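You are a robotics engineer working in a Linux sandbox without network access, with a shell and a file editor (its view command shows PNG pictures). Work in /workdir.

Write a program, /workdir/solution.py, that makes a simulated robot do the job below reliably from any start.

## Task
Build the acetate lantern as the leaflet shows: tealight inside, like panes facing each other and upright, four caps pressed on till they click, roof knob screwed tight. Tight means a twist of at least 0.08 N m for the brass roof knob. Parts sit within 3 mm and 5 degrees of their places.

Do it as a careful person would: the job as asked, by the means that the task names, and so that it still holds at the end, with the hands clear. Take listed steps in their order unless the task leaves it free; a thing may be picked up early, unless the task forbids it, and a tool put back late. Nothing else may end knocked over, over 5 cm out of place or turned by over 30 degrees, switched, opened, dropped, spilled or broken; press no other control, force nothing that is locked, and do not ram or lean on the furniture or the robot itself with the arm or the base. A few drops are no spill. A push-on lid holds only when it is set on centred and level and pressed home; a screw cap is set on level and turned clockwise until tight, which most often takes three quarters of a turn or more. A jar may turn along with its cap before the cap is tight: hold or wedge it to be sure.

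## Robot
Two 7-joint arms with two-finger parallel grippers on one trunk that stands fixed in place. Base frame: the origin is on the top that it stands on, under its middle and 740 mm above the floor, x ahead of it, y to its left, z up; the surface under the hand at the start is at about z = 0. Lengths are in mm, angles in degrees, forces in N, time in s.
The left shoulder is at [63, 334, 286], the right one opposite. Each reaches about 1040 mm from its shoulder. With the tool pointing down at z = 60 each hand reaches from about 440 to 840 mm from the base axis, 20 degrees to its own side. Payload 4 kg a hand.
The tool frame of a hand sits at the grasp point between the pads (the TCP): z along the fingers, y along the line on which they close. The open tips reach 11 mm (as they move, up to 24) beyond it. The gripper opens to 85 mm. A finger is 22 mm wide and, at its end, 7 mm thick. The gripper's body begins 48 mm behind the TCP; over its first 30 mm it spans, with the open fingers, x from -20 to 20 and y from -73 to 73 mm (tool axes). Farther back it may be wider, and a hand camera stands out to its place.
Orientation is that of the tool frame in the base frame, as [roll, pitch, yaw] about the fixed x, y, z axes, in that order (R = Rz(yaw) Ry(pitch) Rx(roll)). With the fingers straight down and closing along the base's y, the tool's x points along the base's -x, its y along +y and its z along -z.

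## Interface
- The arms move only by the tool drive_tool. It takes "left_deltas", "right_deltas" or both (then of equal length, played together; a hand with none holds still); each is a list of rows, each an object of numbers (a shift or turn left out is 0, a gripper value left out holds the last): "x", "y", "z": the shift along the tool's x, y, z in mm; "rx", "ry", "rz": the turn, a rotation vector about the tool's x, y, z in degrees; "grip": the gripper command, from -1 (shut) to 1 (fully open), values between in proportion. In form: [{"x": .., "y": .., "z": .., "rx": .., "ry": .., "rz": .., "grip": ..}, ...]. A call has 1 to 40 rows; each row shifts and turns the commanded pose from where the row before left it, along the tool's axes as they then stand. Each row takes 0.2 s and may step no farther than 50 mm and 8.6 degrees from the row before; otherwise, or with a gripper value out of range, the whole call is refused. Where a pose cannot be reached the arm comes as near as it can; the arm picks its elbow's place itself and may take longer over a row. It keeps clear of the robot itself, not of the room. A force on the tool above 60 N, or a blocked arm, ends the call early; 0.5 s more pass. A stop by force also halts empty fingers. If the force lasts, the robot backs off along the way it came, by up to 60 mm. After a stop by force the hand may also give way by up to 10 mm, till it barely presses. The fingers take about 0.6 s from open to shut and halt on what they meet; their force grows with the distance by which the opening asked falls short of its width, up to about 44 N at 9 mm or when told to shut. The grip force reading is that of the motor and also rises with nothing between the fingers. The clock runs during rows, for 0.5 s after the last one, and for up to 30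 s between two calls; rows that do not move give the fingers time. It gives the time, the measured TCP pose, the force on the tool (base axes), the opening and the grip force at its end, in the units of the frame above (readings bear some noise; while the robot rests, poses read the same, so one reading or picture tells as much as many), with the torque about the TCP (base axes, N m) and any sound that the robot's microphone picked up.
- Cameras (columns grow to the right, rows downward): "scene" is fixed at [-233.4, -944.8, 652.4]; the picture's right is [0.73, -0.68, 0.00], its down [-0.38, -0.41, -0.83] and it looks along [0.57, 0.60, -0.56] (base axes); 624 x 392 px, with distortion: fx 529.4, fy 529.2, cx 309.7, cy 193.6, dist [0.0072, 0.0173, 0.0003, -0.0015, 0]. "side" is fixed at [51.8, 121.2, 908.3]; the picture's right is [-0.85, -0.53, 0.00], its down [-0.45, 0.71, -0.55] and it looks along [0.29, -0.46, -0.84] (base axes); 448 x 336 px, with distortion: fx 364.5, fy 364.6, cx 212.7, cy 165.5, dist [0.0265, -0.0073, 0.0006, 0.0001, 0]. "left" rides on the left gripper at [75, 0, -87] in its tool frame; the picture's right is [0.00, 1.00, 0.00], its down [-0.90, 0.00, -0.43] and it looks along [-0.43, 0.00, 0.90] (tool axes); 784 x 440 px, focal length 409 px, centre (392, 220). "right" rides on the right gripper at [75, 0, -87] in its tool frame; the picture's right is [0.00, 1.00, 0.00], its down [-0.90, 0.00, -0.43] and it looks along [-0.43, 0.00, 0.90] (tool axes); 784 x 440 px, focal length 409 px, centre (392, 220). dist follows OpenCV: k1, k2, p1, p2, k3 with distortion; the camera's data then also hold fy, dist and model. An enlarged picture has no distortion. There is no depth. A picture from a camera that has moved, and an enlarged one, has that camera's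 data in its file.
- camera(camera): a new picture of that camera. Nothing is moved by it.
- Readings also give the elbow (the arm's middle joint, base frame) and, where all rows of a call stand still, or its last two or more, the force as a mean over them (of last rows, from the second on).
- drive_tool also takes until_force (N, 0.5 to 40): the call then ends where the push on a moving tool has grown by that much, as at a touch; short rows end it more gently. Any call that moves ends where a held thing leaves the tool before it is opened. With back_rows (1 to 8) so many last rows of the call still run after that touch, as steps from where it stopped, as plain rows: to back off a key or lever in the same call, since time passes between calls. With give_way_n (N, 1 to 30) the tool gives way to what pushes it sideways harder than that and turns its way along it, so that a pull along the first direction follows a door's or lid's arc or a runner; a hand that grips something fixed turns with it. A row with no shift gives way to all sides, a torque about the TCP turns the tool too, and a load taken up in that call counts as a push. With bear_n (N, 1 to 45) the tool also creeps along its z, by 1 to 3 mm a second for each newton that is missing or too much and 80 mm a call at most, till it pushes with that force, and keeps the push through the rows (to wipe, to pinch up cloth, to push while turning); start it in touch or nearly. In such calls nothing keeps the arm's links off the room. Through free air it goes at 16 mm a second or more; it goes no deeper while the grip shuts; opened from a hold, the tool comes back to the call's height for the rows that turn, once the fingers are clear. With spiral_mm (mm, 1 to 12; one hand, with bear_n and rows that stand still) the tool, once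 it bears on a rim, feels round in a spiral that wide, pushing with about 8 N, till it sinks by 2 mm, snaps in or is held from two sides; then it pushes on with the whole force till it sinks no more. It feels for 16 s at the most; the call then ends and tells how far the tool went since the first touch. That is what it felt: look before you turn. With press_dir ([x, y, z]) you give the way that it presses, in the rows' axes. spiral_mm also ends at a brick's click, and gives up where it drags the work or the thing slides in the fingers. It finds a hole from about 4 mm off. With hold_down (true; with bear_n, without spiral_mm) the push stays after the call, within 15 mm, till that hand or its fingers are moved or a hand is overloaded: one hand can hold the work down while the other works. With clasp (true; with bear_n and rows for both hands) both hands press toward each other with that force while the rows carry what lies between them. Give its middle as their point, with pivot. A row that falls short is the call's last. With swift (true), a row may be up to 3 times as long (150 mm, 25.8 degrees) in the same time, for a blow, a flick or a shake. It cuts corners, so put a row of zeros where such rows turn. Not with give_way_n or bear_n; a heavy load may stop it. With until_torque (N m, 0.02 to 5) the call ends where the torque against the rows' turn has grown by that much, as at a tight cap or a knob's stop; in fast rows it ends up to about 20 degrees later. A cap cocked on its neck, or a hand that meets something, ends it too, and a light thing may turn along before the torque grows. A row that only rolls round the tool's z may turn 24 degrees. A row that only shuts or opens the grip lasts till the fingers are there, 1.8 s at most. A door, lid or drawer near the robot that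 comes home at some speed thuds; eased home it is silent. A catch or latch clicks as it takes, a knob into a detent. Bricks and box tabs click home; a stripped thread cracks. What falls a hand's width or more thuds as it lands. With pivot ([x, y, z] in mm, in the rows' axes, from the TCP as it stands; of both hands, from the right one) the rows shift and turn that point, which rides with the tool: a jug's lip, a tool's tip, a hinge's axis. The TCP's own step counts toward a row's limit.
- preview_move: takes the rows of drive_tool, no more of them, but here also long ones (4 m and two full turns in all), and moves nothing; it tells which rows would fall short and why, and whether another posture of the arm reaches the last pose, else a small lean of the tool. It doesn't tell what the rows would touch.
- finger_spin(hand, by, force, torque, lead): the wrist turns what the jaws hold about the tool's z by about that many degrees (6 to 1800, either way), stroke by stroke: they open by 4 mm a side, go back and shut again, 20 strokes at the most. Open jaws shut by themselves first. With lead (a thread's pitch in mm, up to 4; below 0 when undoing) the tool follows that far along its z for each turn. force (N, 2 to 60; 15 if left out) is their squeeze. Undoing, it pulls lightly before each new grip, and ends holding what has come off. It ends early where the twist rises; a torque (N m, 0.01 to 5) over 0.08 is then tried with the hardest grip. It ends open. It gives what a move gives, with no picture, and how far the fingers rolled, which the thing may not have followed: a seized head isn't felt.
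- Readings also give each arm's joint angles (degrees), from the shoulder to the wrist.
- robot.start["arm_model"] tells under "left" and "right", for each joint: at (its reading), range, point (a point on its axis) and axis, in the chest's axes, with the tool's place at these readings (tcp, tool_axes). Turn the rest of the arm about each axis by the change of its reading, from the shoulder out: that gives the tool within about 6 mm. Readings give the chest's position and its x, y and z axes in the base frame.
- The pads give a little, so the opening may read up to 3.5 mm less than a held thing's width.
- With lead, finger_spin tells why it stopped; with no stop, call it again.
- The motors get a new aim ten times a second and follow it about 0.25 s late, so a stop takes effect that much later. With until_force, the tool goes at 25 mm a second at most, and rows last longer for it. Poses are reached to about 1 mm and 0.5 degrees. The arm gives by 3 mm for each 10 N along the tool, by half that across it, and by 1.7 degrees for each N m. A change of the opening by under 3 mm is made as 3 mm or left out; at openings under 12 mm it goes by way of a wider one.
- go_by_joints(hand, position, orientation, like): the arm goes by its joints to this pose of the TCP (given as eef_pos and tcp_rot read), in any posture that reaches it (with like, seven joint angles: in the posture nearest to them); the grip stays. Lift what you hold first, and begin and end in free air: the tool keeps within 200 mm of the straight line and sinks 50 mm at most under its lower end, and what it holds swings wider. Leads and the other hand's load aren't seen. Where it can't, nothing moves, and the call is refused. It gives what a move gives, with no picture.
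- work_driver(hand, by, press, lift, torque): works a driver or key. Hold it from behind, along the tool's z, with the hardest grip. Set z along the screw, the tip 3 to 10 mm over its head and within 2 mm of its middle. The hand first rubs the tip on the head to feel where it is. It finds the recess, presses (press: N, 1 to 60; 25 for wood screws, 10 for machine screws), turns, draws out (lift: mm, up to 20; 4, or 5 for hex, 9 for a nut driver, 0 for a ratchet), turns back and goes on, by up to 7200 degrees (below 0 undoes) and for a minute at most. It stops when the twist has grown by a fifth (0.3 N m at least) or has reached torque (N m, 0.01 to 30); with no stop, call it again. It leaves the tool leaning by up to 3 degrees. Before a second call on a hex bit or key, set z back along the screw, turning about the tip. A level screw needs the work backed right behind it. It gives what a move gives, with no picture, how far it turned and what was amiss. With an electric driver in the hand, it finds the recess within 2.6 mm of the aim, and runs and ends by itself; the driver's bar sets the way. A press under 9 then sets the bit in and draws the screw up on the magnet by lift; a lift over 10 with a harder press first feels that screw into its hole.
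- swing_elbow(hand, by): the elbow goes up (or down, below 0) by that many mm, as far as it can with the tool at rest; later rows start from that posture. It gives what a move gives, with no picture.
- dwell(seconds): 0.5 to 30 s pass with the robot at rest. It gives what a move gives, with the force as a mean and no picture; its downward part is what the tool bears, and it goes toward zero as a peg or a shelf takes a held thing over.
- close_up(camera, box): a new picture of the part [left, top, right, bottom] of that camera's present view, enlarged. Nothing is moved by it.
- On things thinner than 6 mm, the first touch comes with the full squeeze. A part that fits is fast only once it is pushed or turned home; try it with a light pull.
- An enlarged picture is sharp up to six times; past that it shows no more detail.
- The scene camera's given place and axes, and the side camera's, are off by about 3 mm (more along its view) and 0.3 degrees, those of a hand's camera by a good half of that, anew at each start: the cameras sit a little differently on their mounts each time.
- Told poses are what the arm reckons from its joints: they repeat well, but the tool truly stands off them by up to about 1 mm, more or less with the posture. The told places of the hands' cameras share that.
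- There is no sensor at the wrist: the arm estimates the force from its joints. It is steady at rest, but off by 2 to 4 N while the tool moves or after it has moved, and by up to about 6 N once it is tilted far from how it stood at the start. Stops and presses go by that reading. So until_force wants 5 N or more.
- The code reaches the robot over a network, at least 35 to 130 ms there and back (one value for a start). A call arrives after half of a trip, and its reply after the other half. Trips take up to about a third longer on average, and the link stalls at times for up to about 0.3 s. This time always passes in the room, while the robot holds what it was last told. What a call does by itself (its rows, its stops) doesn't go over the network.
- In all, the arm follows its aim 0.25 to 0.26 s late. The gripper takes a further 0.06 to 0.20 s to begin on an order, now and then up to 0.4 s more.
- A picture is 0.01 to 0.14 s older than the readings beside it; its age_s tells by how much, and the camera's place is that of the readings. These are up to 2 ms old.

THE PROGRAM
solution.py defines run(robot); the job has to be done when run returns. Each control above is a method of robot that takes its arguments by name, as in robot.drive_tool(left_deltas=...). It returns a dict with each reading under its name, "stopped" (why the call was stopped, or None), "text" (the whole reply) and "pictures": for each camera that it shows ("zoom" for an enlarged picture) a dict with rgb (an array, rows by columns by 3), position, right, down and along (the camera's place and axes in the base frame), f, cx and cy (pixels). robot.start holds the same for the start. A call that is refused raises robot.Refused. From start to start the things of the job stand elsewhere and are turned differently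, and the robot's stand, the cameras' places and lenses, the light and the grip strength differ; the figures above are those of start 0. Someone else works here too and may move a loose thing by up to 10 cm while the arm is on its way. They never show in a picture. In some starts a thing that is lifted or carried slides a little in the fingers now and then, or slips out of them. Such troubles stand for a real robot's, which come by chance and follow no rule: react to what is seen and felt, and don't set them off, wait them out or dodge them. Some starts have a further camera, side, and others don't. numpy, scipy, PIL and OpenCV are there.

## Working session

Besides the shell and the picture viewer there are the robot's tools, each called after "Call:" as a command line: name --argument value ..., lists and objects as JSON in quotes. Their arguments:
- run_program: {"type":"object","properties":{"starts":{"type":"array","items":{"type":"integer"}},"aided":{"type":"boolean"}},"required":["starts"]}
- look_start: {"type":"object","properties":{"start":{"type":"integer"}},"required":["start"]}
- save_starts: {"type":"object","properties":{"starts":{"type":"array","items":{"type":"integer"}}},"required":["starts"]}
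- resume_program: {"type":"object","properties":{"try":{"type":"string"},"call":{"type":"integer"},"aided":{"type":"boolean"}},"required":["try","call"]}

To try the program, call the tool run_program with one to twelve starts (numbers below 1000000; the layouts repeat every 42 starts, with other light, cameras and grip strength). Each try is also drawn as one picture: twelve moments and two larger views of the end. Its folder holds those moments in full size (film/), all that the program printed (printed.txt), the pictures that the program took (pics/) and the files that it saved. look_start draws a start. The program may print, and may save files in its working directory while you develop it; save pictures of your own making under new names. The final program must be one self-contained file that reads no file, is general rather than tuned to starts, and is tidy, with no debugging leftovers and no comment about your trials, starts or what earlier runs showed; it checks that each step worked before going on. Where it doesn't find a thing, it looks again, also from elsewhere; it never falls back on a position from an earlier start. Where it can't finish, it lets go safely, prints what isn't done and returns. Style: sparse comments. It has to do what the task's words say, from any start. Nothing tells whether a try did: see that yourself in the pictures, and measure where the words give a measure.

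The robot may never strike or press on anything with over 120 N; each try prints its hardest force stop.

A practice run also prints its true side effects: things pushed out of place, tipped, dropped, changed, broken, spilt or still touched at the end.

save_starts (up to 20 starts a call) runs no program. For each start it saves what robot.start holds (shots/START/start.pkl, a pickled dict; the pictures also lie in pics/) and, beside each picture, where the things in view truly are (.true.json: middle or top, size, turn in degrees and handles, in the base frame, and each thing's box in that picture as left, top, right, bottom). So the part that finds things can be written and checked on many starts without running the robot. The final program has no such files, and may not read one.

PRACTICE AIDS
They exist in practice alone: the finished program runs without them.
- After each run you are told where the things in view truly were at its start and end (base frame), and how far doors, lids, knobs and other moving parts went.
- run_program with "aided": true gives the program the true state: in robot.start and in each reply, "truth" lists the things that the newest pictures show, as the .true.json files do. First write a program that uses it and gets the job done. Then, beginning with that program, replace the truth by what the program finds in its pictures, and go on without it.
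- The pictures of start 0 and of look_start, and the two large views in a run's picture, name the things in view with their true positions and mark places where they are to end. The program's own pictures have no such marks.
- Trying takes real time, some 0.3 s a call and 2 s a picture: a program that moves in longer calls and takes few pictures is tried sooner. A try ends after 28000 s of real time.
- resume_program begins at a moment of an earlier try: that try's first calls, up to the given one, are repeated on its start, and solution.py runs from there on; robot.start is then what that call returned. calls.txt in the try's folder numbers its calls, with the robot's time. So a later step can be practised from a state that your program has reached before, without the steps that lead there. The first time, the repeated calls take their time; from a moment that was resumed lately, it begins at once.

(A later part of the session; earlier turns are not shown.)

```bash
cd /workdir; cat dev/a_geom.py dev/b_shapes.py dev/d_arm.py
```

```text
"""Builds the acetate lantern: tealight, posts, panes, top frame, caps, roof and knob.

Lengths are in mm and angles in degrees; poses are 4 x 4 matrices in the base frame.
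"""
import collections
import contextlib
import functools
import itertools
import re

import cv2
import numpy as np
from scipy.optimize import linear_sum_assignment
from scipy.spatial.transform import Rotation

UP = np.array([0.0, 0.0, 1.0])


class Trouble(Exception):
    """A step went wrong; it may be tried again."""


# ---------------------------------------------------------------- geometry

def rigid(shift=(0, 0, 0), turn=(0, 0, 0)):
    pose = np.eye(4)
    pose[:3, :3] = Rotation.from_rotvec(turn, degrees=True).as_matrix()
    pose[:3, 3] = shift
    return pose


def upright(x, y, z=0.0, yaw=0.0):
    return rigid((x, y, z), (0, 0, yaw))


def tool_pose(point, yaw, lean=0.0):
    """Fingers down, the camera towards yaw; a positive lean lowers the camera's side."""
    return upright(*point, yaw) @ rigid(turn=(0, lean, 0)) @ rigid(turn=(180, 0, 0))


def levelled(pose, z=None):
    return upright(*pose[:2, 3], pose[2, 3] if z is None else z, yaw_of(pose))


def raised(pose, by):
    return shifted(pose, UP * by)


def at_height(pose, z):
    return raised(pose, z - pose[2, 3])


def shifted(pose, by):
    return rigid(by) @ pose


def inverse(pose):
    return np.linalg.inv(pose)


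def carry(pose, points):
    return np.asarray(points, float) @ pose[:3, :3].T + pose[:3, 3]


def turn_of(pose):
    return Rotation.from_matrix(pose[:3, :3]).as_rotvec(degrees=True)


def yaw_of(pose):
    return np.degrees(np.arctan2(pose[1, 0], pose[0, 0]))


def lean_of(pose):
    return -np.degrees(np.arcsin(pose[2, 0]))


def tilt_of(pose):
    return np.degrees(np.arccos(min(1.0, abs(pose[2, 2]))))


def wrap(angle, period=360.0):
    return (angle + period / 2) % period - period / 2


def norm(vector):
    return np.linalg.norm(vector, axis=-1)


def apart(a, b):
    """Level distance between two poses."""
    return norm(a[:2, 3] - b[:2, 3])


def blend(a, b, share):
    return shifted(a @ rigid(turn=turn_of(inverse(a) @ b) * share), (b - a)[:3, 3] * share)


def between(a, b, step=45.0, turn=8.0):
    """Evenly spaced poses that lead from a to b."""
    count = max(1, int(np.ceil(max(norm((b - a)[:3, 3]) / step, norm(turn_of(inverse(a) @ b)) / turn))))
    return [blend(a, b, i / count) for i in range(1, count + 1)]


# ---------------------------------------------------------------- shapes

class Solid:
    """A convex body, given as a stack of polygons."""

    def __init__(self, rings):
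        rings = np.array(rings, float)
        levels, sides = rings.shape[:2]
        ahead = np.roll(rings, -1, axis=1)
        walls = np.cross(ahead[:-1] - rings[:-1], rings[1:] - rings[:-1]).reshape(-1, 3)
        self.normals = np.vstack([walls / norm(walls)[:, None], -UP, UP])
        self.offsets = (self.normals * np.vstack([rings[:-1].reshape(-1, 3), rings[0, 0], rings[-1, 0]])).sum(1)
        wall = np.arange(len(walls)).reshape(levels - 1, sides)
        below = np.vstack([np.full(sides, len(walls)), wall])
        above = np.vstack([wall, np.full(sides, len(walls) + 1)])
        self.edges = np.vstack([np.stack([rings, ahead], 2).reshape(-1, 2, 3),
                                np.stack([rings[:-1], rings[1:]], 2).reshape(-1, 2, 3)])
        self.faces = np.c_[np.r_[below.ravel(), wall.ravel()], np.r_[above.ravel(), np.roll(wall, 1, 1).ravel()]]
        self.sharp = (self.normals[self.faces[:, 0]] * self.normals[self.faces[:, 1]]).sum(1) < 0.5
        self.corners = rings.reshape(-1, 3)

    def outline(self, eye):
        facing = (self.normals @ eye > self.offsets)[self.faces]
        return self.edges[(facing[:, 0] != facing[:, 1]) | (self.sharp & facing[:, 0])]

    def distance(self, points):
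        return (points @ self.normals.T - self.offsets).max(-1)

    def hides(self, points, eye, margin):
        near = points @ self.normals.T - self.offsets - margin
        far = self.normals @ eye - self.offsets - margin
        cut = near / np.where(near == far, 1e-9, near - far)
        enter = np.where(near > 0, np.where(far > 0, 2.0, cut), 0.0).max(1)
        leave = np.where((near <= 0) & (far > 0), cut, 1.0).min(1)
        return enter < leave

    def skin(self, spacing):
        """Points along the edges."""
        points = np.vstack([np.linspace(a, b, int(norm(b - a) / spacing) + 2) for a, b in self.edges])
        return points[np.unique(np.round(points * 2 / spacing), axis=0, return_index=True)[1]]


def rectangle(xs, ys, z):
    (x0, x1), (y0, y1) = sorted(xs), sorted(ys)
    return [(x0, y0, z), (x1, y0, z), (x1, y1, z), (x0, y1, z)]


def square(half, z, x=0.0, y=0.0):
    return rectangle((x - half, x + half), (y - half, y + half), z)


def circle(radius, z, x=0.0, y=0.0, sides=24):
    angles = np.linspace(0, 2 * np.pi, sides, endpoint=False)
    return np.c_[x + radius * np.cos(angles), y + radius * np.sin(angles), np.full(sides, z)]


def box(xs, ys, zs):
    return Solid([rectangle(xs, ys, z) for z in sorted(zs)])


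def prism(*profile):
    return Solid([square(half, z) for half, z in profile])


def turned(*profile, sides=24):
    return Solid([circle(radius, z, sides=sides) for radius, z in profile])


def loop(polygon):
    polygon = np.array(polygon, float)
    return np.stack([polygon, np.roll(polygon, -1, 0)], 1)


def quarters(points):
    return [carry(upright(0, 0, 0, yaw), points) for yaw in (0, 90, 180, 270)]


class Shape:
    """Solids that fill a part, with the edges by which a camera knows it."""

    def __init__(self, name, solids, marks=(), drawn=None, painted=None, colour=None, symmetry=None, hold=None,
                 falls=()):
        self.name, self.solids, self.colour, self.symmetry, self.hold = name, solids, colour, symmetry, hold
        self.drawn = solids if drawn is None else drawn
        self.falls = falls          # the tilts at which it can lie
        self.marks = np.vstack([np.zeros((0, 2, 3)), *marks])
        self.corners = np.vstack([solid.corners for solid in solids])
        self.skin = np.vstack([solid.skin(8.0) for solid in solids])
        self.height = self.corners[:, 2].max()
        self.radius = norm(self.corners[:, :2]).max()
        samples = np.random.default_rng(0).uniform(self.corners.min(0), self.corners.max(0), (500, 3))
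        self.core = samples[np.min([solid.distance(samples) for solid in painted or solids], axis=0) < 0][:200]

    def lying(self, tilt):
        """The pose in which it lies at that tilt on z = 0, with its waist over the origin."""
        pose = rigid(turn=(0, tilt, 0)) @ upright(0, 0, -self.hold.waist)
        return raised(pose, -carry(pose, self.corners)[:, 2].min())

    def outline(self, eye):
        return np.vstack([self.marks] + [solid.outline(eye) for solid in self.drawn])


# how a part is gripped: its width there, the opening for the way down, the height of the finger tips,
# the height at which it is gripped when it has fallen over, and how far the grip is from its axis
Hold = collections.namedtuple("Hold", "width opening tips waist offset", defaults=[0.0, 0.0])


class Thing:
    def __init__(self, shape, pose):
        self.shape, self.pose = shape, pose

    @property
    def place(self):
        return self.pose[:3, 3]

    @property
    def middle(self):
        return carry(self.pose, UP * self.shape.height / 2)

    @property
    def corners(self):
        return carry(self.pose, self.shape.corners)

    @property
    def fallen(self):
        return bool(self.pose[2, 2] < 0.9)

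    def distance(self, points):
        local = carry(inverse(self.pose), points)
        return np.min([solid.distance(local) for solid in self.shape.solids], axis=0)

    def hides(self, points, eye, margin):
        back = inverse(self.pose)
        local, eye = carry(back, points), carry(back, eye)
        return np.any([solid.hides(local, eye, margin) for solid in self.shape.solids], axis=0)


PITCH = 48.0            # posts and panes stand this far from the lantern's middle
DECK = 25.0             # top of the base
SOCKET = 12.0           # depth of a post's socket
POST_LENGTH = 114.0     # without its pin
EAVES = DECK - SOCKET + POST_LENGTH
CORNERS = np.array(quarters((PITCH, PITCH, 0)))

BASE = Shape("base", [prism((67.8, 5), (67.8, DECK)), turned((22.3, DECK), (22.3, 32.3))],
             [loop(circle(19.8, 32.3))] + [loop(square(9.7, DECK, x, y)) for x, y, _ in CORNERS],
             colour="brown", symmetry=90, hold=Hold(44.6, 58, 26.5))
TEALIGHT = Shape("tealight", [turned((18, 0), (19, 1), (19, 18.8), (18, 20)),
                              turned((3.2, 20), (4.6, 24.5), (3.2, 31), (0.7, 36), sides=12)],
                 colour="white", hold=Hold(38, 52, 9.5, 10), falls=(90, 140))
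POST = Shape("post", [prism((8.95, 0), (8.95, POST_LENGTH)), turned((3.92, POST_LENGTH), (3.92, 125), sides=16),
                      turned((2.6, 125), (2.6, 131.5), (1.6, 133), sides=16)],
             quarters([((8.95, y, SOCKET), (8.95, y, POST_LENGTH)) for y in (-1.55, 1.55)]
                      + [((8.95, y, POST_LENGTH), (5, y, POST_LENGTH)) for y in (-1.55, 1.55)]),
             colour="brown", symmetry=90, hold=Hold(18, 32, 78, 85), falls=(90,))
PANE_BARS = [((-42.25, 42.25), zs) for zs in ((0, 11), (90, 101))] + [((31.3 * s, 42.25 * s), (0, 101)) for s in (-1, 1)]
PANES = {colour: Shape(colour + " pane", [box((-42.25, 42.25), (-0.95, 0.95), (0, 101))],
                       [loop([(x, y, z) for x, z in ((-31.3, 11), (31.3, 11), (31.3, 90), (-31.3, 90))])
                        for y in (-0.95, 0.95)],
                       painted=[box(xs, (-0.95, 0.95), zs) for xs, zs in PANE_BARS],
                       colour=colour, symmetry=180, hold=Hold(2, 20, 68)) for colour in ("green", "red")}
FRAME = Shape("top frame", [box((-64, 64), (33, 64), (0, 10)), box((-64, 64), (-64, -33), (0, 10)),
                            box((33, 64), (-64, 64), (0, 10)), box((-64, -33), (-64, 64), (0, 10))],
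              [loop(square(33, z)) for z in (0, 10)] + [loop(circle(5, 10, x, y, 12)) for x, y, _ in CORNERS],
              drawn=[prism((64, 0), (64, 10))], colour="brown", symmetry=90, hold=Hold(31, 45, 1.5, offset=48.5))
CAP = Shape("cap", [turned((8.5, 0.3), (8.5, 10), (7.7, 13), (5.3, 15.6), (2, 17))],
            [loop(circle(4, 0.3, sides=12))], colour="gold", hold=Hold(17, 29, 2, 7), falls=(90, 125, 160))
ROOF = Shape("roof", [prism((37, 7), (37, 10), (11, 34)), prism((32, 0), (32, 7)), prism((9.7, 34), (9.7, 49.8)),
                      turned((3, 49.8), (3, 59.8), (2.2, 60.6), sides=12)],
             quarters([((37, 37, 10), (11, 11, 34)), ((37, -37, 10), (37, 37, 10))]),
             colour="copper", symmetry=90, hold=Hold(20, 33, 36, 8.5), falls=(124,))
KNOB = Shape("knob", [turned((12.8, 0.3), (12.8, 16.3), (6.5, 20)),
                      turned((6.5, 20), (7.3, 24), (6.3, 26), (2, 30), sides=16)],
             [loop(circle(3.3, 0.3, sides=12))], colour="gold", hold=Hold(25.2, 39, 3, 9), falls=(90, 125))
POST_RACK = Shape("post rack", [box((-91.6, 91.6), (-21.8, 21.8), (0, 21.7))], colour="pine", symmetry=180)
PANE_RACK = Shape("pane rack", [box((-89.8, 89.8), (-50.9, 50.9), (0, 20))], colour="pine", symmetry=180)
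TOPS = {BASE: DECK, FRAME: 10.0, POST_RACK: 21.7, PANE_RACK: 20.0}
RACKS = {POST_RACK: ([POST], [upright(x, 0, 6) for x in (-69, -23, 23, 69)]),
         PANE_RACK: (list(PANES.values()), [upright(x, 0, 5, 90) for x in (-72, -24, 24, 72)])}
ARM_BASE = Shape("arm base", [turned((58, 0), (58, 340), sides=12)])
POLE = Shape("pole", [Solid([circle(24, z, 26 - 0.26 * z, sides=8) for z in (100, 700)]),
                      box((-130, 76), (-27, 27), (85, 106)), turned((51, 0), (51, 42), (42, 58), sides=12),
                      turned((28, 58), (28, 85), sides=8)])
WALL = Shape("wall", [box((735, 900), (-900, 900), (0, 900))])


def leaflet(y0, y1):
    half = (y1 - y0) / 2
    return Thing(Shape("leaflet", [Solid([rectangle((x, 120), (-half, half), z) for x, z in ((-60, 0), (72, 280))])]),
                 upright(600, y0 + half))


# the hand camera in the tool frame: columns are the picture's right, its down and the view
MOUNT = rigid((75.0, 0.0, -86.75)) @ rigid(turn=(0, 0, 90)) @ rigid(turn=(-25.5, 0, 0))
FOCAL, PICTURE = 409.2, np.array([784.0, 440.0])
PAD_EDGES = np.array([((9.07, 43.3, 11), (9.07, 49, 11)), ((7, 42.6, 11.57), (-7, 42.6, 11.57)),
                      ((-10.84, 42.6, 6), (-10.84, 42.6, -24)), ((11, 44.1, 8), (11, 44.1, -25)),
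                      ((11, 49.2, 8), (11, 49.2, -25)), ((11, 45, -25.8), (11, 49, -25.8))])
OPEN_PADS = Shape("pads", [box((-1, 1), (-1, 1), (-90, -88))], [PAD_EDGES, PAD_EDGES * [1, -1, 1]], drawn=[])


def finger_tip(opening):
    """How far the finger tips reach beyond the TCP."""
    return np.sqrt(57.15 ** 2 - (opening / 2 - 5.4) ** 2) - 32.9


@functools.lru_cache(maxsize=None)
def fingers(opening):
    half, tip = opening / 2, finger_tip(opening)
    solids = []
    for side in (-1, 1):
        def span(inner, outer):
            return side * inner, side * outer
        solids += [box((-11, 11), span(half, half + 7), (tip - 38, tip)),
                   box((-9, 9), span(half + 7, half + 13), (tip - 38, tip - 6)),
                   Solid([rectangle((-20, 20), span(4, max(67, half + 31)), -72),
                          rectangle((-19, 19), span(half, half + 33), tip - 45)]),
                   box((-18, 18), span(half, half + 16), (tip - 45, tip - 37))]
    return Shape("fingers", solids)


@functools.lru_cache(maxsize=None)
def hand(opening):
    return Shape("hand", fingers(opening).solids + [
        box((-20, 20), (-67, 67), (-88, -66)), box((-20, 20), (-20, 20), (-66, -48)),
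        turned((39, -142), (39, -88), sides=8), turned((48, -340), (48, -142), sides=8),
        box((-58, -30), (-16, 16), (-122, -85)), box((68, 104), (-16, 16), (-116, -78)),
        box((40, 83), (-49, 49), (-176, -134))])


# ---------------------------------------------------------------- arms

def least_width(shape):
    """The fingers read less than this only when they do not hold the part."""
    return max(shape.hold.width - 4.5, 0.7)


class Arm:
    """One arm: its reach, its commanded pose, its moves and its camera."""

    def __init__(self, robot, name):
        self.robot, self.name = robot, name
        model = robot.start["arm_model"][name]
        points = np.array(model["point"]) + robot.start["chest position"]
        self.shoulder = np.array([*points[0][:2], points[1][2]])
        self.upper, self.fore = norm(points[3] - points[1]), norm(points[5] - points[3])
        self.reach_of_hand = norm(np.array(model["tcp"]) - model["point"][5])
        self.sense = -np.sign(model["axis"][0][2])
        self.outward = np.sign(self.shoulder[1])
        self.load, self.held = None, None       # what the fingers hold, and its pose in the tool's frame
        self.clicked, self.opening = False, 85
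        self.read(robot.start)
        self.aim, self.mount, self.grey = self.pose, MOUNT, None
        self.calibrate(robot.start["pictures"][name])

    def read(self, reply):
        self.reply = reply
        self.pose = rigid(reply[self.name + "_eef_pos"])
        self.pose[:3, :3] = Rotation.from_euler("xyz", reply[self.name + "_tcp_rot"], degrees=True).as_matrix()
        self.width = reply[self.name + "_width"]
        self.joints = reply[self.name + "_joint angles"]
        self.force = np.array(reply[self.name + "_ft_force"]) #dbg
        self.clicked |= bool(re.search("heard:.*(snap|click)", reply["text"]))
        for m in re.findall("heard:.*", reply["text"]): log("HEARD", m, "t", reply["t"]) #dbg
        if self.load:
            self.load.pose = self.pose @ self.held
        return reply

    def calibrate(self, picture):
        """Finds how the camera sits on its mount from the open fingers' edges."""
        pads = Thing(OPEN_PADS, self.pose)
        if fit([pads], [View(picture, self.pose, MOUNT, self.width)], (1.5, 1.5, 2.5, 0.2, 0.2, 0.2), {0: 4, 1: 4, 2: 6},
               frame=self.pose @ rigid(MOUNT[:3, 3]), nearby=0) > 0.7:
            self.mount = inverse(pads.pose) @ self.pose @ MOUNT

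    def look(self, points=None):
        """A picture from the hand's camera, enlarged round the points if any are given."""
        self.read(self.robot.dwell(seconds=0.5))
        picture = None
        if points is not None:
            local = carry(inverse(self.pose @ self.mount), points)
            pixels = np.clip(PICTURE / 2 + FOCAL * local[:, :2] / np.maximum(local[:, 2:], 1), 0, PICTURE)
            size = PICTURE * max(0.2, ((np.ptp(pixels, axis=0) + 24) / PICTURE).max())
            if size[0] < 0.9 * PICTURE[0]:
                corner = np.clip((pixels.min(0) + pixels.max(0) - size) / 2, 0, PICTURE - size)
                reply = self.robot.close_up(camera=self.name, box=[int(v) for v in (*corner, *(corner + size))])
                picture = reply["pictures"]["zoom"]
        picture = picture or self.robot.camera(camera=self.name)["pictures"][self.name]
        return View(picture, self.pose, self.mount, self.width, self.grey, self.load)

    def posture(self, pose):
        """Joint angles with the elbow straight up, or None beyond the arm's length."""
        wrist = pose[:3, 3] - self.reach_of_hand * pose[:3, 2] - self.shoulder
        span = norm(wrist)
        if not self.upper - self.fore < span < self.upper + self.fore:
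            return None
        elbow = np.arccos((span ** 2 - self.upper ** 2 - self.fore ** 2) / (2 * self.upper * self.fore))
        pitch = np.arccos(wrist[2] / span) - np.arcsin(self.fore * np.sin(elbow) / span)
        heading = np.arctan2(wrist[1], wrist[0])
        m = Rotation.from_euler("ZY", [heading, pitch + elbow]).as_matrix().T @ pose[:3, :3]
        return np.degrees([-heading, pitch, 0, elbow, -np.arctan2(m[1, 2], m[0, 2]),
                           np.arccos(np.clip(m[2, 2], -1, 1)), np.arctan2(-m[2, 1], m[2, 0])])

    def slack(self, pose):
        """Degrees left to the nearest end of a joint's comfortable range; below 0 if out of reach."""
        q = self.posture(pose)
        if q is None:
            return -90.0
        return min(142 - q[3], q[3] - 24, 110 - q[5], q[5] - 14, 152 - abs(q[6]), 135 - abs(q[0]))

    def around(self, heading, radius, height, lean=0.0):
        angle = np.radians(heading)
        return tool_pose((*(self.shoulder[:2] + radius * np.array([np.cos(angle), np.sin(angle)])), height),
                         heading, lean)

    def lookout(self, heading):
        """A pose from which the camera looks straight down on the table."""
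        return self.around(heading, 325, 410, -22)

    @property
    def rest(self):
        """A pose in which the whole arm leans away from the other one."""
        return self.around(72 * self.outward, 390, 400)

    @property
    def parked(self):
        return norm((self.aim - self.rest)[:3, 3]) < 25

    def rows(self, poses, opening=None):
        rows, before = [], self.aim
        for pose in poses:
            step = inverse(before) @ pose
            rows.append(dict(zip(("x", "y", "z", "rx", "ry", "rz"), map(float, [*step[:3, 3], *turn_of(step)]))))
            before = pose
        if opening is not None:
            rows[0]["grip"] = float(np.clip(opening / 42.5 - 1, -1, 1))
        return rows

    def drive(self, poses, opening=None, **options):
        """Plays the poses as rows; tells why it stopped, or None."""
        self.opening = self.opening if opening is None else opening
        for first in range(0, len(poses), 40):
            batch = poses[first:first + 40]
            reply = self.read(self.robot.drive_tool(**{self.name + "_deltas": self.rows(batch, opening)}, **options))
            stopped = reply["stopped"] or ("out of reach" if "out of reach" in reply["text"] else None)
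            if stopped == "out of reach": log("SHORT", re.findall(".*out of reach.*", reply["text"]), np.array(self.joints)) #dbg
            if stopped and "row's line" in stopped:
                way = batch[-1][:3, 3] - self.aim[:3, 3]
                way /= norm(way) + 1e-9
                self.aim = shifted(batch[-1], way * (way @ (self.pose[:3, 3] - batch[-1][:3, 3])))
            elif stopped:
                log("STOP", stopped) #dbg
                self.aim = self.pose
            else:
                self.aim = batch[-1]
            if self.load and ("left the tool" in (stopped or "") or self.width < least_width(self.load.shape)):
                log("SLIP", self.load.shape.name, self.load.place, "t", reply["t"], "width", self.width) #dbg
                name, self.load = self.load.shape.name, None
                raise Trouble(f"the {name} slipped out of the {self.name} hand")
            if stopped:
                return stopped
        return None

    def settle(self, share):
        """Rows add up small errors, so in free air the aim is drawn towards the measured pose."""
        if norm((self.pose - self.aim)[:3, 3]) > 3: log("MISS", self.name, ps(inverse(self.aim) @ self.pose), np.array(self.joints)) #dbg
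        self.aim = blend(self.aim, self.pose, share)

    def follow(self, poses, opening=None):
        """Moves through free air."""
        far = norm((poses[-1] - self.aim)[:3, 3]) > 120
        if stopped := self.drive(poses, opening):
            raise Trouble(f"the {self.name} arm did not get there: {stopped}")
        self.settle(0.8 if far else 0.45)

    def move(self, pose, opening=None, step=45.0):
        self.follow(between(self.aim, pose, step), opening)

    def feel(self, pose, force, step=5.0):
        """Moves until it touches something; tells whether it did."""
        return self.drive(between(self.aim, pose, step), until_force=force) is not None

    def correct(self, pose):
        """Takes out what the arm stands off a pose."""
        self.settle(0.8)
        self.move(pose)

    def ease(self):
        """Takes back the push that is left after a touch."""
        if self.pose[2, 3] > self.aim[2, 3] + 0.8:
            self.drive(between(self.aim, at_height(self.aim, self.pose[2, 3] - 0.4)))

    def grip(self, opening):
        self.drive([self.aim], opening)
        return self.width

    def jump(self, pose):
        """Goes to a pose by the joints and so takes up the elbow-up posture."""
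        like = self.posture(pose) * [self.sense, 1, 1, 1, self.sense, 1, self.sense]
        angles = Rotation.from_matrix(pose[:3, :3]).as_euler("xyz", degrees=True)
        with contextlib.suppress(self.robot.Refused):
            self.read(self.robot.go_by_joints(hand=self.name, position=pose[:3, 3].tolist(),
                                              orientation=angles.tolist(), like=like.tolist()))
        self.aim = self.pose

    def straighten(self):
        """Takes back the elbow's drift, which would bring the shoulder's joints to their stops."""
        if abs(self.joints[2]) > 25:
            was = self.joints[2] #dbg
            self.read(self.robot.swing_elbow(hand=self.name, by=300))
            if abs(self.joints[2]) > 45: log("elbow", was, np.array(self.joints)) #dbg
        if abs(self.joints[2]) > 65 and self.aim[2, 3] > 370 and self.slack(self.aim) > 0:
            self.jump(self.aim)

    def eased(self, pose):
        """The nearest pose with the hand upright and the arm half bent."""
        offset = pose[:2, 3] - self.shoulder[:2]
        place = self.shoulder[:2] + offset * np.clip(norm(offset), 380, 460) / norm(offset)
        return tool_pose((*place, pose[2, 3]), yaw_of(pose))

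    def arc(self, start, end):
        """Poses that swing round the shoulder from start to end without passing the wrist's stop."""
        def polar(pose):
            offset = pose[:2, 3] - self.shoulder[:2]
            heading = np.degrees(np.arctan2(offset[1], offset[0]))
            roll = (self.posture(pose) if self.posture(pose) is not None else np.zeros(7))[6]
            twist = wrap(heading - yaw_of(pose) - roll) + roll
            return np.array([heading, norm(offset), pose[2, 3], twist, lean_of(pose)])

        def place(heading, radius, height, twist, lean):
            return tool_pose(self.around(heading, radius, height)[:3, 3], heading - twist, lean)

        a, b = polar(start), polar(end)
        cants = inverse(place(*a)) @ start, inverse(place(*b)) @ end
        for count in range(1, 99):
            poses = [place(*(a + (b - a) * i / count)) @ blend(*cants, i / count) for i in range(count + 1)]
            if abs(b[3] - a[3]) < 30 * count and all(len(between(p, q)) == 1 for p, q in zip(poses, poses[1:])):
                return poses[1:]
        raise Trouble("no way round the shoulder")
```

```bash
cd /workdir; cat dev/c_vision.py dev/c2_find.py
```

```text
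# ---------------------------------------------------------------- fitting shapes to pictures

class View:
    """A hand camera's picture, with the tool's pose at that moment."""

    def __init__(self, picture, tool, mount, opening, grey=None, load=None):
        self.rgb, self.grey = picture["rgb"], grey
        self.smooth = cv2.GaussianBlur(self.rgb.astype(np.float32), (0, 0), 0.7)
        self.f, self.centre = picture["f"], np.array([picture["cx"], picture["cy"]]) - 0.5
        self.size = np.array(self.rgb.shape[1::-1])
        self.tool, self.opening = tool, opening
        self.fingers = Thing(fingers(round(opening)), tool)
        self.nearby = [self.fingers] + ([Thing(load.shape, load.pose)] if load else [])
        self.camera = self.tool @ mount
        self.eye = self.camera[:3, 3]

    def depth(self, points):
        return (points - self.eye) @ self.camera[:3, 2]

    def project(self, points):
        local = (np.asarray(points, float) - self.eye) @ self.camera[:3, :3]
        return self.centre + self.f * local[..., :2] / np.maximum(local[..., 2:], 1e-3)

    def inside(self, pixels, margin=0):
        return ((pixels >= margin) & (pixels <= self.size - 1 - margin)).all(-1)

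    def ground(self, pixels, height):
        """Where the rays through pixels meet a level plane."""
        flat = (np.asarray(pixels, float) - self.centre) / self.f
        rays = flat @ self.camera[:3, :2].T + self.camera[:3, 2]
        return self.eye + rays * (height - self.eye[2]) / np.minimum(rays[..., 2:], -1e-3)

    def sample(self, image, pixels):
        return cv2.remap(image, pixels.astype(np.float32), None, cv2.INTER_LINEAR, borderMode=cv2.BORDER_REPLICATE)

    def clear(self, points, others, margin=1.0):
        """Which points are in the picture and behind nothing."""
        seen = self.inside(self.project(points), 3)
        for thing in others:
            if seen.any() and np.ptp(np.clip(self.project(carry(thing.pose, thing.shape.corners)), 0, self.size),
                                     axis=0).all():
                seen[seen] = ~thing.hides(points[seen], self.eye, margin)
        return seen


BLANK = {"rgb": np.zeros((110, 196, 3), np.uint8), "f": FOCAL / 4, "cx": 98, "cy": 55}


def edge_points(thing, view, others):
    """Points on the thing's edges that the view should show, and the edges' directions, in the thing's frame."""
    eye = carry(inverse(thing.pose), view.eye)
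    edges = thing.shape.outline(eye)
    ends = view.project(carry(thing.pose, edges))
    lengths = np.minimum(norm(ends[:, 1] - ends[:, 0]), 1500)
    lengths /= np.clip(lengths.sum() / 50, 2, 5)
    marks = np.arange(0.5, lengths.sum())
    which = np.searchsorted(np.cumsum(lengths), marks)
    share = (np.cumsum(lengths)[which] - marks) / lengths[which]
    along = edges[which, 1] - edges[which, 0]
    points = edges[which, 0] + along * share[:, None]
    world = carry(thing.pose, points)
    seen = view.clear(world, others)
    seen[seen] = ~thing.hides(world[seen], view.eye, -0.05)
    return points[seen], along[seen] / norm(along[seen])[:, None]


def edge_profiles(thing, view, others, frame, span):
    """For each expected edge point: the contrast and the rise in brightness across it, how it moves (px) with
    shifts along and turns about the frame's axes, and how far (px) it may be off."""
    points, along = edge_points(thing, view, others)
    if not len(points):
        return np.zeros((0, 2 * span + 1)), np.zeros((0, 2 * span + 1)), np.zeros((0, 6)), np.zeros(0)
    points, along = carry(thing.pose, points), along @ thing.pose[:3, :3].T
    pixels = view.project(points)
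    tangent = view.project(points + 0.1 * along) - pixels
    tangent /= norm(tangent)[:, None] + 1e-12
    normal = tangent[:, ::-1] * [1, -1]
    axes = frame[:3, :3].T
    moves = list(axes) + [np.cross(np.radians(axis), points - frame[:3, 3]) for axis in axes]
    slopes = np.stack([((view.project(points + 0.01 * move) - pixels) * normal).sum(1) * 100 for move in moves], 1)
    line = pixels[:, None] + normal[:, None] * np.arange(-span - 1, span + 2)[:, None]
    colours = np.mean([view.sample(view.smooth, line + tangent[:, None] * k) for k in (-2, 0, 2)], axis=0)
    light = colours.sum(-1) + 1
    return (norm(colours[:, 2:] - colours[:, :-2]), (light[:, 2:] - light[:, :-2]) / (light[:, 2:] + light[:, :-2]),
            slopes, np.hypot(0.4, 0.12 * view.f / view.depth(points)))


def fit(group, views, doubt, search=None, others=(), frame=None, nearby=None):
    """Moves a group of things as one until their edges lie on the views' edges; returns the share that was found.

    doubt: how far each of x, y, z and the turns about them may be off, in frame (the first thing's if left out).
    search: {index: range} of those that are scanned first.
    nearby: how many of the fingers and their load hide the group (both if left out).
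    """
    doubt, total = np.r_[doubt, 0.7] + 1e-4, np.zeros(7)     # the last is how far bright spreads into dark (px)
    blockers = list(dict.fromkeys([*group, *others]))
    pivot = np.eye(4) if frame is None else inverse(group[0].pose) @ frame

    def gather(span):
        parts = [edge_profiles(thing, view, view.nearby[:nearby] + [t for t in blockers if t is not thing],
                               group[0].pose @ pivot, span) for view in views for thing in group]
        return [np.concatenate(arrays) for arrays in zip(*parts)]

    def nudge(change):
        axes = group[0].pose @ pivot
        move = axes @ rigid(change[:3], change[3:6]) @ inverse(axes)
        for thing in group:
            thing.pose = move @ thing.pose

    if search:
        slopes = gather(1)[2]
        if len(slopes) < 12:
            return 0.0
        rates = np.percentile(np.abs(slopes), 90, axis=0)
        span = int(min(90, norm(np.array([rates[i] * reach for i, reach in search.items()])) + 3))
        contrast, _, slopes, _ = gather(span)
        axes = [np.linspace(-search[i], search[i], 2 * int(min(15, search[i] * rates[i] / 1.5 + 1)) + 1)
                if i in search else [0.0] for i in range(6)]
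        coarse = max(rates[i] * (axes[i][1] - axes[i][0]) for i in search)
        grid = np.stack(np.meshgrid(*axes), -1).reshape(-1, 6).astype(np.float32)
        merit = cv2.dilate((contrast / (contrast + 12)).astype(np.float32), np.ones((1, int(coarse / 2) * 2 + 1)))
        merit = cv2.GaussianBlur(merit, (5, 1), 1.0)
        scores = np.zeros(len(grid))
        for k in range(0, len(slopes), max(1, len(slopes) // 300)):
            scores += merit[k, np.clip(grid @ slopes[k].astype(np.float32) + span + 0.5, 0, 2 * span).astype(int)]
        total[:6] = grid[np.argmax(scores * (1 - 0.002 * ((grid / doubt[:6]) ** 2).sum(1)))]
        nudge(total)

    share = 0.0
    for width in (3.0, 1.6, 1.0):
        contrast, rise, slopes, error = gather(7)
        if len(slopes) < 12:
            return 0.0
        left, middle, right = contrast[:, :-2], contrast[:, 1:-1], contrast[:, 2:]
        peak = (middle > left) & (middle >= right) & (middle > 5)
        offsets = np.arange(-6, 7) + peak * 0.5 * (left - right) / np.minimum(left - 2 * middle + right, -1e-6)
        strength, rows = peak * middle / (middle + 15), np.arange(len(slopes))
        change = np.zeros(7)
        for _ in range(6):
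            near = strength * np.exp(-0.5 * ((offsets - (slopes @ change[:6])[:, None]) / width) ** 2)
            best, weights = near.argmax(1), near.max(1)
            share = float((weights > 0.15).mean())
            # points along one edge err alike, so together they count for no more than a few dozen
            weights *= min(1, 40 / (weights.sum() + 1e-9)) / error ** 2
            design = np.c_[slopes, rise[rows, best + 1]]
            change = np.linalg.solve(design.T @ (design * weights[:, None]) + np.diag(doubt ** -2),
                                     design.T @ (weights * offsets[rows, best]) - total / doubt ** 2)
        total[:6] += change[:6]
        nudge(change)
    return share


# ---------------------------------------------------------------- finding things on the table

CELL = 2.0
CHART = np.stack(np.meshgrid(np.arange(-40, 630, CELL), np.arange(-900, 760, CELL), [0.0]), -1)[:, :, 0]
FAR_SIDE = 575.0
# against the table's grey: the range of a colour's hue (degrees) and of its strength
COLOURS = {"brown": (18, 47, 0.2, 0.66), "pine": (47, 64, 0.24, 0.55), "gold": (63, 88, 0.42, 9),
           "copper": (42, 62, 0.62, 9), "red": (-25, 28, 0.22, 9), "green": (82, 180, 0.12, 9)}


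def cell_of(points):
    return np.clip(np.round((points - CHART[0, 0])[..., 1::-1] / CELL), 0, np.array(CHART.shape[:2]) - 1).astype(int)


def grey_of(views):
    """The logarithm of the table's colour in one camera."""
    level = np.log(np.vstack([view.smooth[::4, ::4].reshape(-1, 3) for view in views]) + 4)
    level = level[np.ptp(level, axis=1) < 0.18]
    light = level.mean(1)
    return np.median(level[abs(light - np.percentile(light, 70)) < 0.15], axis=0)


def colours_of(view):
    """A mask for each colour, and one of the bare table."""
    level = np.log(view.smooth + 4) - view.grey
    warm, yellow, light = level[..., 0] - level[..., 1], level[..., 1] - level[..., 2], level.mean(-1)
    hue, strength = np.degrees(np.arctan2(yellow, warm)), np.hypot(warm, yellow)
    masks = {name: (a <= hue) & (hue < b) & (c <= strength) & (strength < d) for name, (a, b, c, d) in COLOURS.items()}
    small = cv2.resize(np.clip(light * 100 + 150, 0, 255).astype(np.uint8), None, fx=160 / view.f, fy=160 / view.f)
    backing = cv2.resize(cv2.medianBlur(small, 33), light.shape[::-1]) / 100 - 1.5
    masks["white"] = (strength < 0.2) & (light > -0.25) & (light + 2 * np.clip(warm, 0, 0.04) > backing + 0.14)
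    busy = cv2.morphologyEx(light, cv2.MORPH_GRADIENT, np.ones((3, 3))) > 0.1
    masks["bare"] = (strength < 0.075) & (light > -0.5) & ~busy
    return masks


def silhouette(view, things):
    mask = np.zeros(view.size[::-1], np.uint8)
    for thing in things:
        for solid in thing.shape.solids:
            points = carry(thing.pose, solid.corners)
            points = points[view.depth(points) > 12]
            if len(points) > 2:
                cv2.fillConvexPoly(mask, cv2.convexHull(np.round(view.project(points) * 8).astype(np.int32)), 1, shift=3)
    return mask


def agreement(thing, views, others=(), nearby=None):
    """The share of a thing that shows in its colour, less that share of a band round it."""
    others = [other for other in others if other is not thing]
    points, sums = carry(thing.pose, thing.shape.core), np.zeros(3)
    for view in views:
        seen = view.clear(points, view.nearby[:nearby] + others, 0)
        if seen.any():
            colour, body = colours_of(view)[thing.shape.colour], silhouette(view, [thing])
            width = int(4 * view.f / max(view.depth(thing.middle), 60)) * 2 + 1
            alike = silhouette(view, [view.fingers] + [t for t in others if t.shape.colour == thing.shape.colour])
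            band = cv2.dilate(body, np.ones((width, width))) > body + alike
            columns, rows = np.round(view.project(points[seen])).astype(int).T
            sums += colour[rows, columns].sum(), seen.sum(), colour[band].sum() * seen.sum() / (band.sum() + 20)
    return (sums[0] - sums[2]) / (sums[1] + 5)


def footing(thing):
    """An upright frame under a thing's waist, turned as the thing is."""
    if not thing.fallen:
        return levelled(thing.pose)
    waist, axis = carry(thing.pose, UP * thing.shape.hold.waist), thing.pose[:3, 2]
    return upright(*waist[:2], thing.corners[:, 2].min(), np.degrees(np.arctan2(axis[1], axis[0])))


def floor_under(point, things):
    """The height of the highest flat top that is under a point."""
    heights = [thing.place[2] + TOPS[thing.shape] for thing in things if thing.shape in TOPS and not thing.fallen
               and thing.distance(np.r_[point[:2], thing.place[2] + TOPS[thing.shape] - 1]) < 0]
    return max([0.0] + heights)


class Chart:
    """Several views, merged into maps of the table."""

    def __init__(self, views):
        self.views, self.known = views, []
        self.cover([])

    def cover(self, things, colour=None):
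        """Leaves out what these and the things before them hide, or only those of one colour."""
        self.known += things
        covers = [thing for thing in self.known if colour is None or thing.shape.colour in (colour, None)]
        self.open = [silhouette(view, view.nearby + covers) == 0 for view in self.views]
        self.layers = {}

    def layer(self, colour, z):
        """For each cell at that height: how many views show the colour, and how many show the cell."""
        if (colour, z) not in self.layers:
            self.layers[colour, z] = np.zeros((*CHART.shape[:2], 2), np.float32)
            for view, seen in zip(self.views, self.open):
                plane = np.array([[view.f, 0, view.centre[0]], [0, view.f, view.centre[1]], [0, 0, 1]])
                plane = plane @ view.camera[:3, :3].T @ np.c_[CELL * np.eye(3, 2), CHART[0, 0] + UP * z - view.eye]
                image = np.dstack([colours_of(view)[colour] & seen, seen]).astype(np.float32)
                self.layers[colour, z] += cv2.warpPerspective(image, plane, CHART.shape[1::-1],
                                                              flags=cv2.INTER_LINEAR | cv2.WARP_INVERSE_MAP)
        return self.layers[colour, z]

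    def candidates(self, shape, rest, count):
        """The likeliest poses of a shape that rests as given, anywhere on the chart and turned any way."""
        corners = carry(rest, shape.corners)
        low, high = corners[:, 2].min(), corners[:, 2].max()
        levels = max(1, min(3, int((high - low) / 12)))
        heights = np.round(low + (high - low) * (np.arange(levels) + 0.6) / (levels + 0.1))
        reach = int(norm(corners[:, :2]).max() / CELL) + 4
        patch = CHART[:2 * reach + 1, :2 * reach + 1] - CHART[reach, reach]
        period = 360 if rest[2, 2] < 0.9 else shape.symmetry or 1
        best, best_yaw = np.zeros(CHART.shape[:2]), np.zeros(CHART.shape[:2])
        for yaw in np.arange(0, period, np.clip(200 / reach, 4, 30)):
            thing, score = Thing(shape, upright(0, 0, 0, yaw) @ rest), 0
            bodies = np.float32([thing.distance(patch + UP * z) < 0 for z in heights])
            for z, body in zip(heights, bodies):
                band = cv2.dilate(body, np.ones((7, 7))) - cv2.dilate(body, np.ones((3, 3)))
                inner, outer = (cv2.filter2D(self.layer(shape.colour, z), -1, mask / (mask.sum() + 1e-6))
                                for mask in (body, band))
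                score += body.sum() / bodies.sum() * (inner[..., 0] / (inner[..., 1] + 0.3)
                                                      - 0.7 * outer[..., 0] / (outer[..., 1] + 0.3))
            best_yaw[score > best] = yaw
            best = np.maximum(best, score)
        best[CHART[..., 0] > FAR_SIDE] = 0
        for _ in range(count):
            cell = np.unravel_index(best.argmax(), best.shape)
            if best[cell] > 0.2:
                yield Thing(shape, upright(*CHART[cell], best_yaw[cell]) @ rest)
                best[norm(CHART - CHART[cell]) < reach * CELL * 0.7] = 0

    def prove(self, thing):
        """Fits a candidate to the views; tells how well edges and colour bear it out."""
        start, trials = thing.pose, []
        for reach in (2, 7):
            thing.pose = start
            turn = reach * bool(thing.shape.symmetry or thing.fallen)
            share = fit([thing], self.views, (reach, reach, 0, 0, 0, turn), {0: reach, 1: reach, 5: turn}, self.known,
                        footing(thing))
            trials.append((min(share, agreement(thing, self.views, self.known) + 0.3), thing.pose))
        merit, thing.pose = max(trials, key=lambda trial: trial[0])
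        thing.proof = merit, agreement(thing, self.views, self.known) #dbg
        return merit

    def pick(self, wanted, candidates, spurned=(), least=0.55):
        """Takes the best proven candidates that stand apart, as many of each shape as are still wanted."""
        def merit(thing):
            doubts = sum(other.shape is thing.shape and norm(other.middle - thing.middle) < 12 for other in spurned)
            return self.prove(thing) - 0.15 * doubts

        found = []
        for score, thing in sorted(((merit(thing), thing) for thing in candidates), key=lambda entry: -entry[0]):
            crowded = any(min(other.distance(thing.middle), thing.distance(other.middle)) < 3 for other in found)
            log("   cand", thing.shape.name, ps(thing.pose), np.array(thing.proof), score, crowded) #dbg
            if score > least and wanted[thing.shape] > 0 and not crowded:
                wanted[thing.shape] -= 1
                found.append(thing)
        self.cover(found)
        return found

    def search(self, wanted, shapes, spurned=()):
        """Things that stand on the table."""
        return self.pick(wanted, [thing for shape in shapes if wanted[shape] > 0
                                  for thing in self.candidates(shape, np.eye(4), wanted[shape] + 4)], spurned)

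    def strays(self, wanted, shape, spurned):
        """Things of a shape that have fallen over or landed on something."""
        self.cover([], shape.colour)
        floors = {0.0} | {round(t.place[2] + TOPS[t.shape]) for t in self.known if t.shape in (BASE, FRAME)}
        candidates = []
        for floor, rest in itertools.product(floors, [np.eye(4), *map(shape.lying, shape.falls)]):
            for thing in self.candidates(shape, raised(rest, floor), wanted[shape] + 3):
                under = floor_under(thing.middle, self.known)
                if abs(under - floor) < 13 and all(other.distance(thing.middle + UP * (under - floor)) > 0 for other in self.known):
                    candidates.append(Thing(shape, raised(thing.pose, under - floor)))
        return self.pick(wanted, candidates, spurned)

    def leaflets(self):
        """Boards that lean back, wherever the table's far side is not bare."""
        far = CHART[0, :, 0] > 530
        counts = self.layer("bare", 0)[:, far]
        unknown = counts[..., 0] < 0.5 * counts[..., 1]
        for thing in self.known:
            unknown &= thing.distance(CHART[:, far] + UP * 8) > 12
        busy = (unknown.sum(1) > 2) | ((counts[..., 1] > 0.5).mean(1) < 0.3)
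        busy = cv2.morphologyEx(np.pad(busy, 1).astype(np.uint8), cv2.MORPH_CLOSE, np.ones((15, 1))).ravel()
        ends = CHART[0, 0, 1] + CELL * np.flatnonzero(np.diff(np.r_[0, busy[1:-1], 0])).reshape(-1, 2)
        return [leaflet(*ys) for ys in ends if np.ptp(ys) > 60]

    def racked(self, wanted, rack, spurned):
        """The posts or panes that stand in a rack."""
        self.known.remove(rack)
        shapes, slots = RACKS[rack.shape]
        found = self.pick(wanted, [Thing(shape, rack.pose @ slot) for shape in shapes for slot in slots], spurned, 0.38)
        self.cover([rack])
        return found

    def clutter(self):
        """The cells at which neither the table nor a known thing shows."""
        counts = self.layer("bare", 0)
        unknown = counts[..., 0] < 0.4 * counts[..., 1] + 0.1
        for thing in self.known:
            unknown &= norm((CHART - thing.middle)[..., :2]) > (thing.shape.radius + 8) * bool(thing.shape.colour)
        return unknown
```

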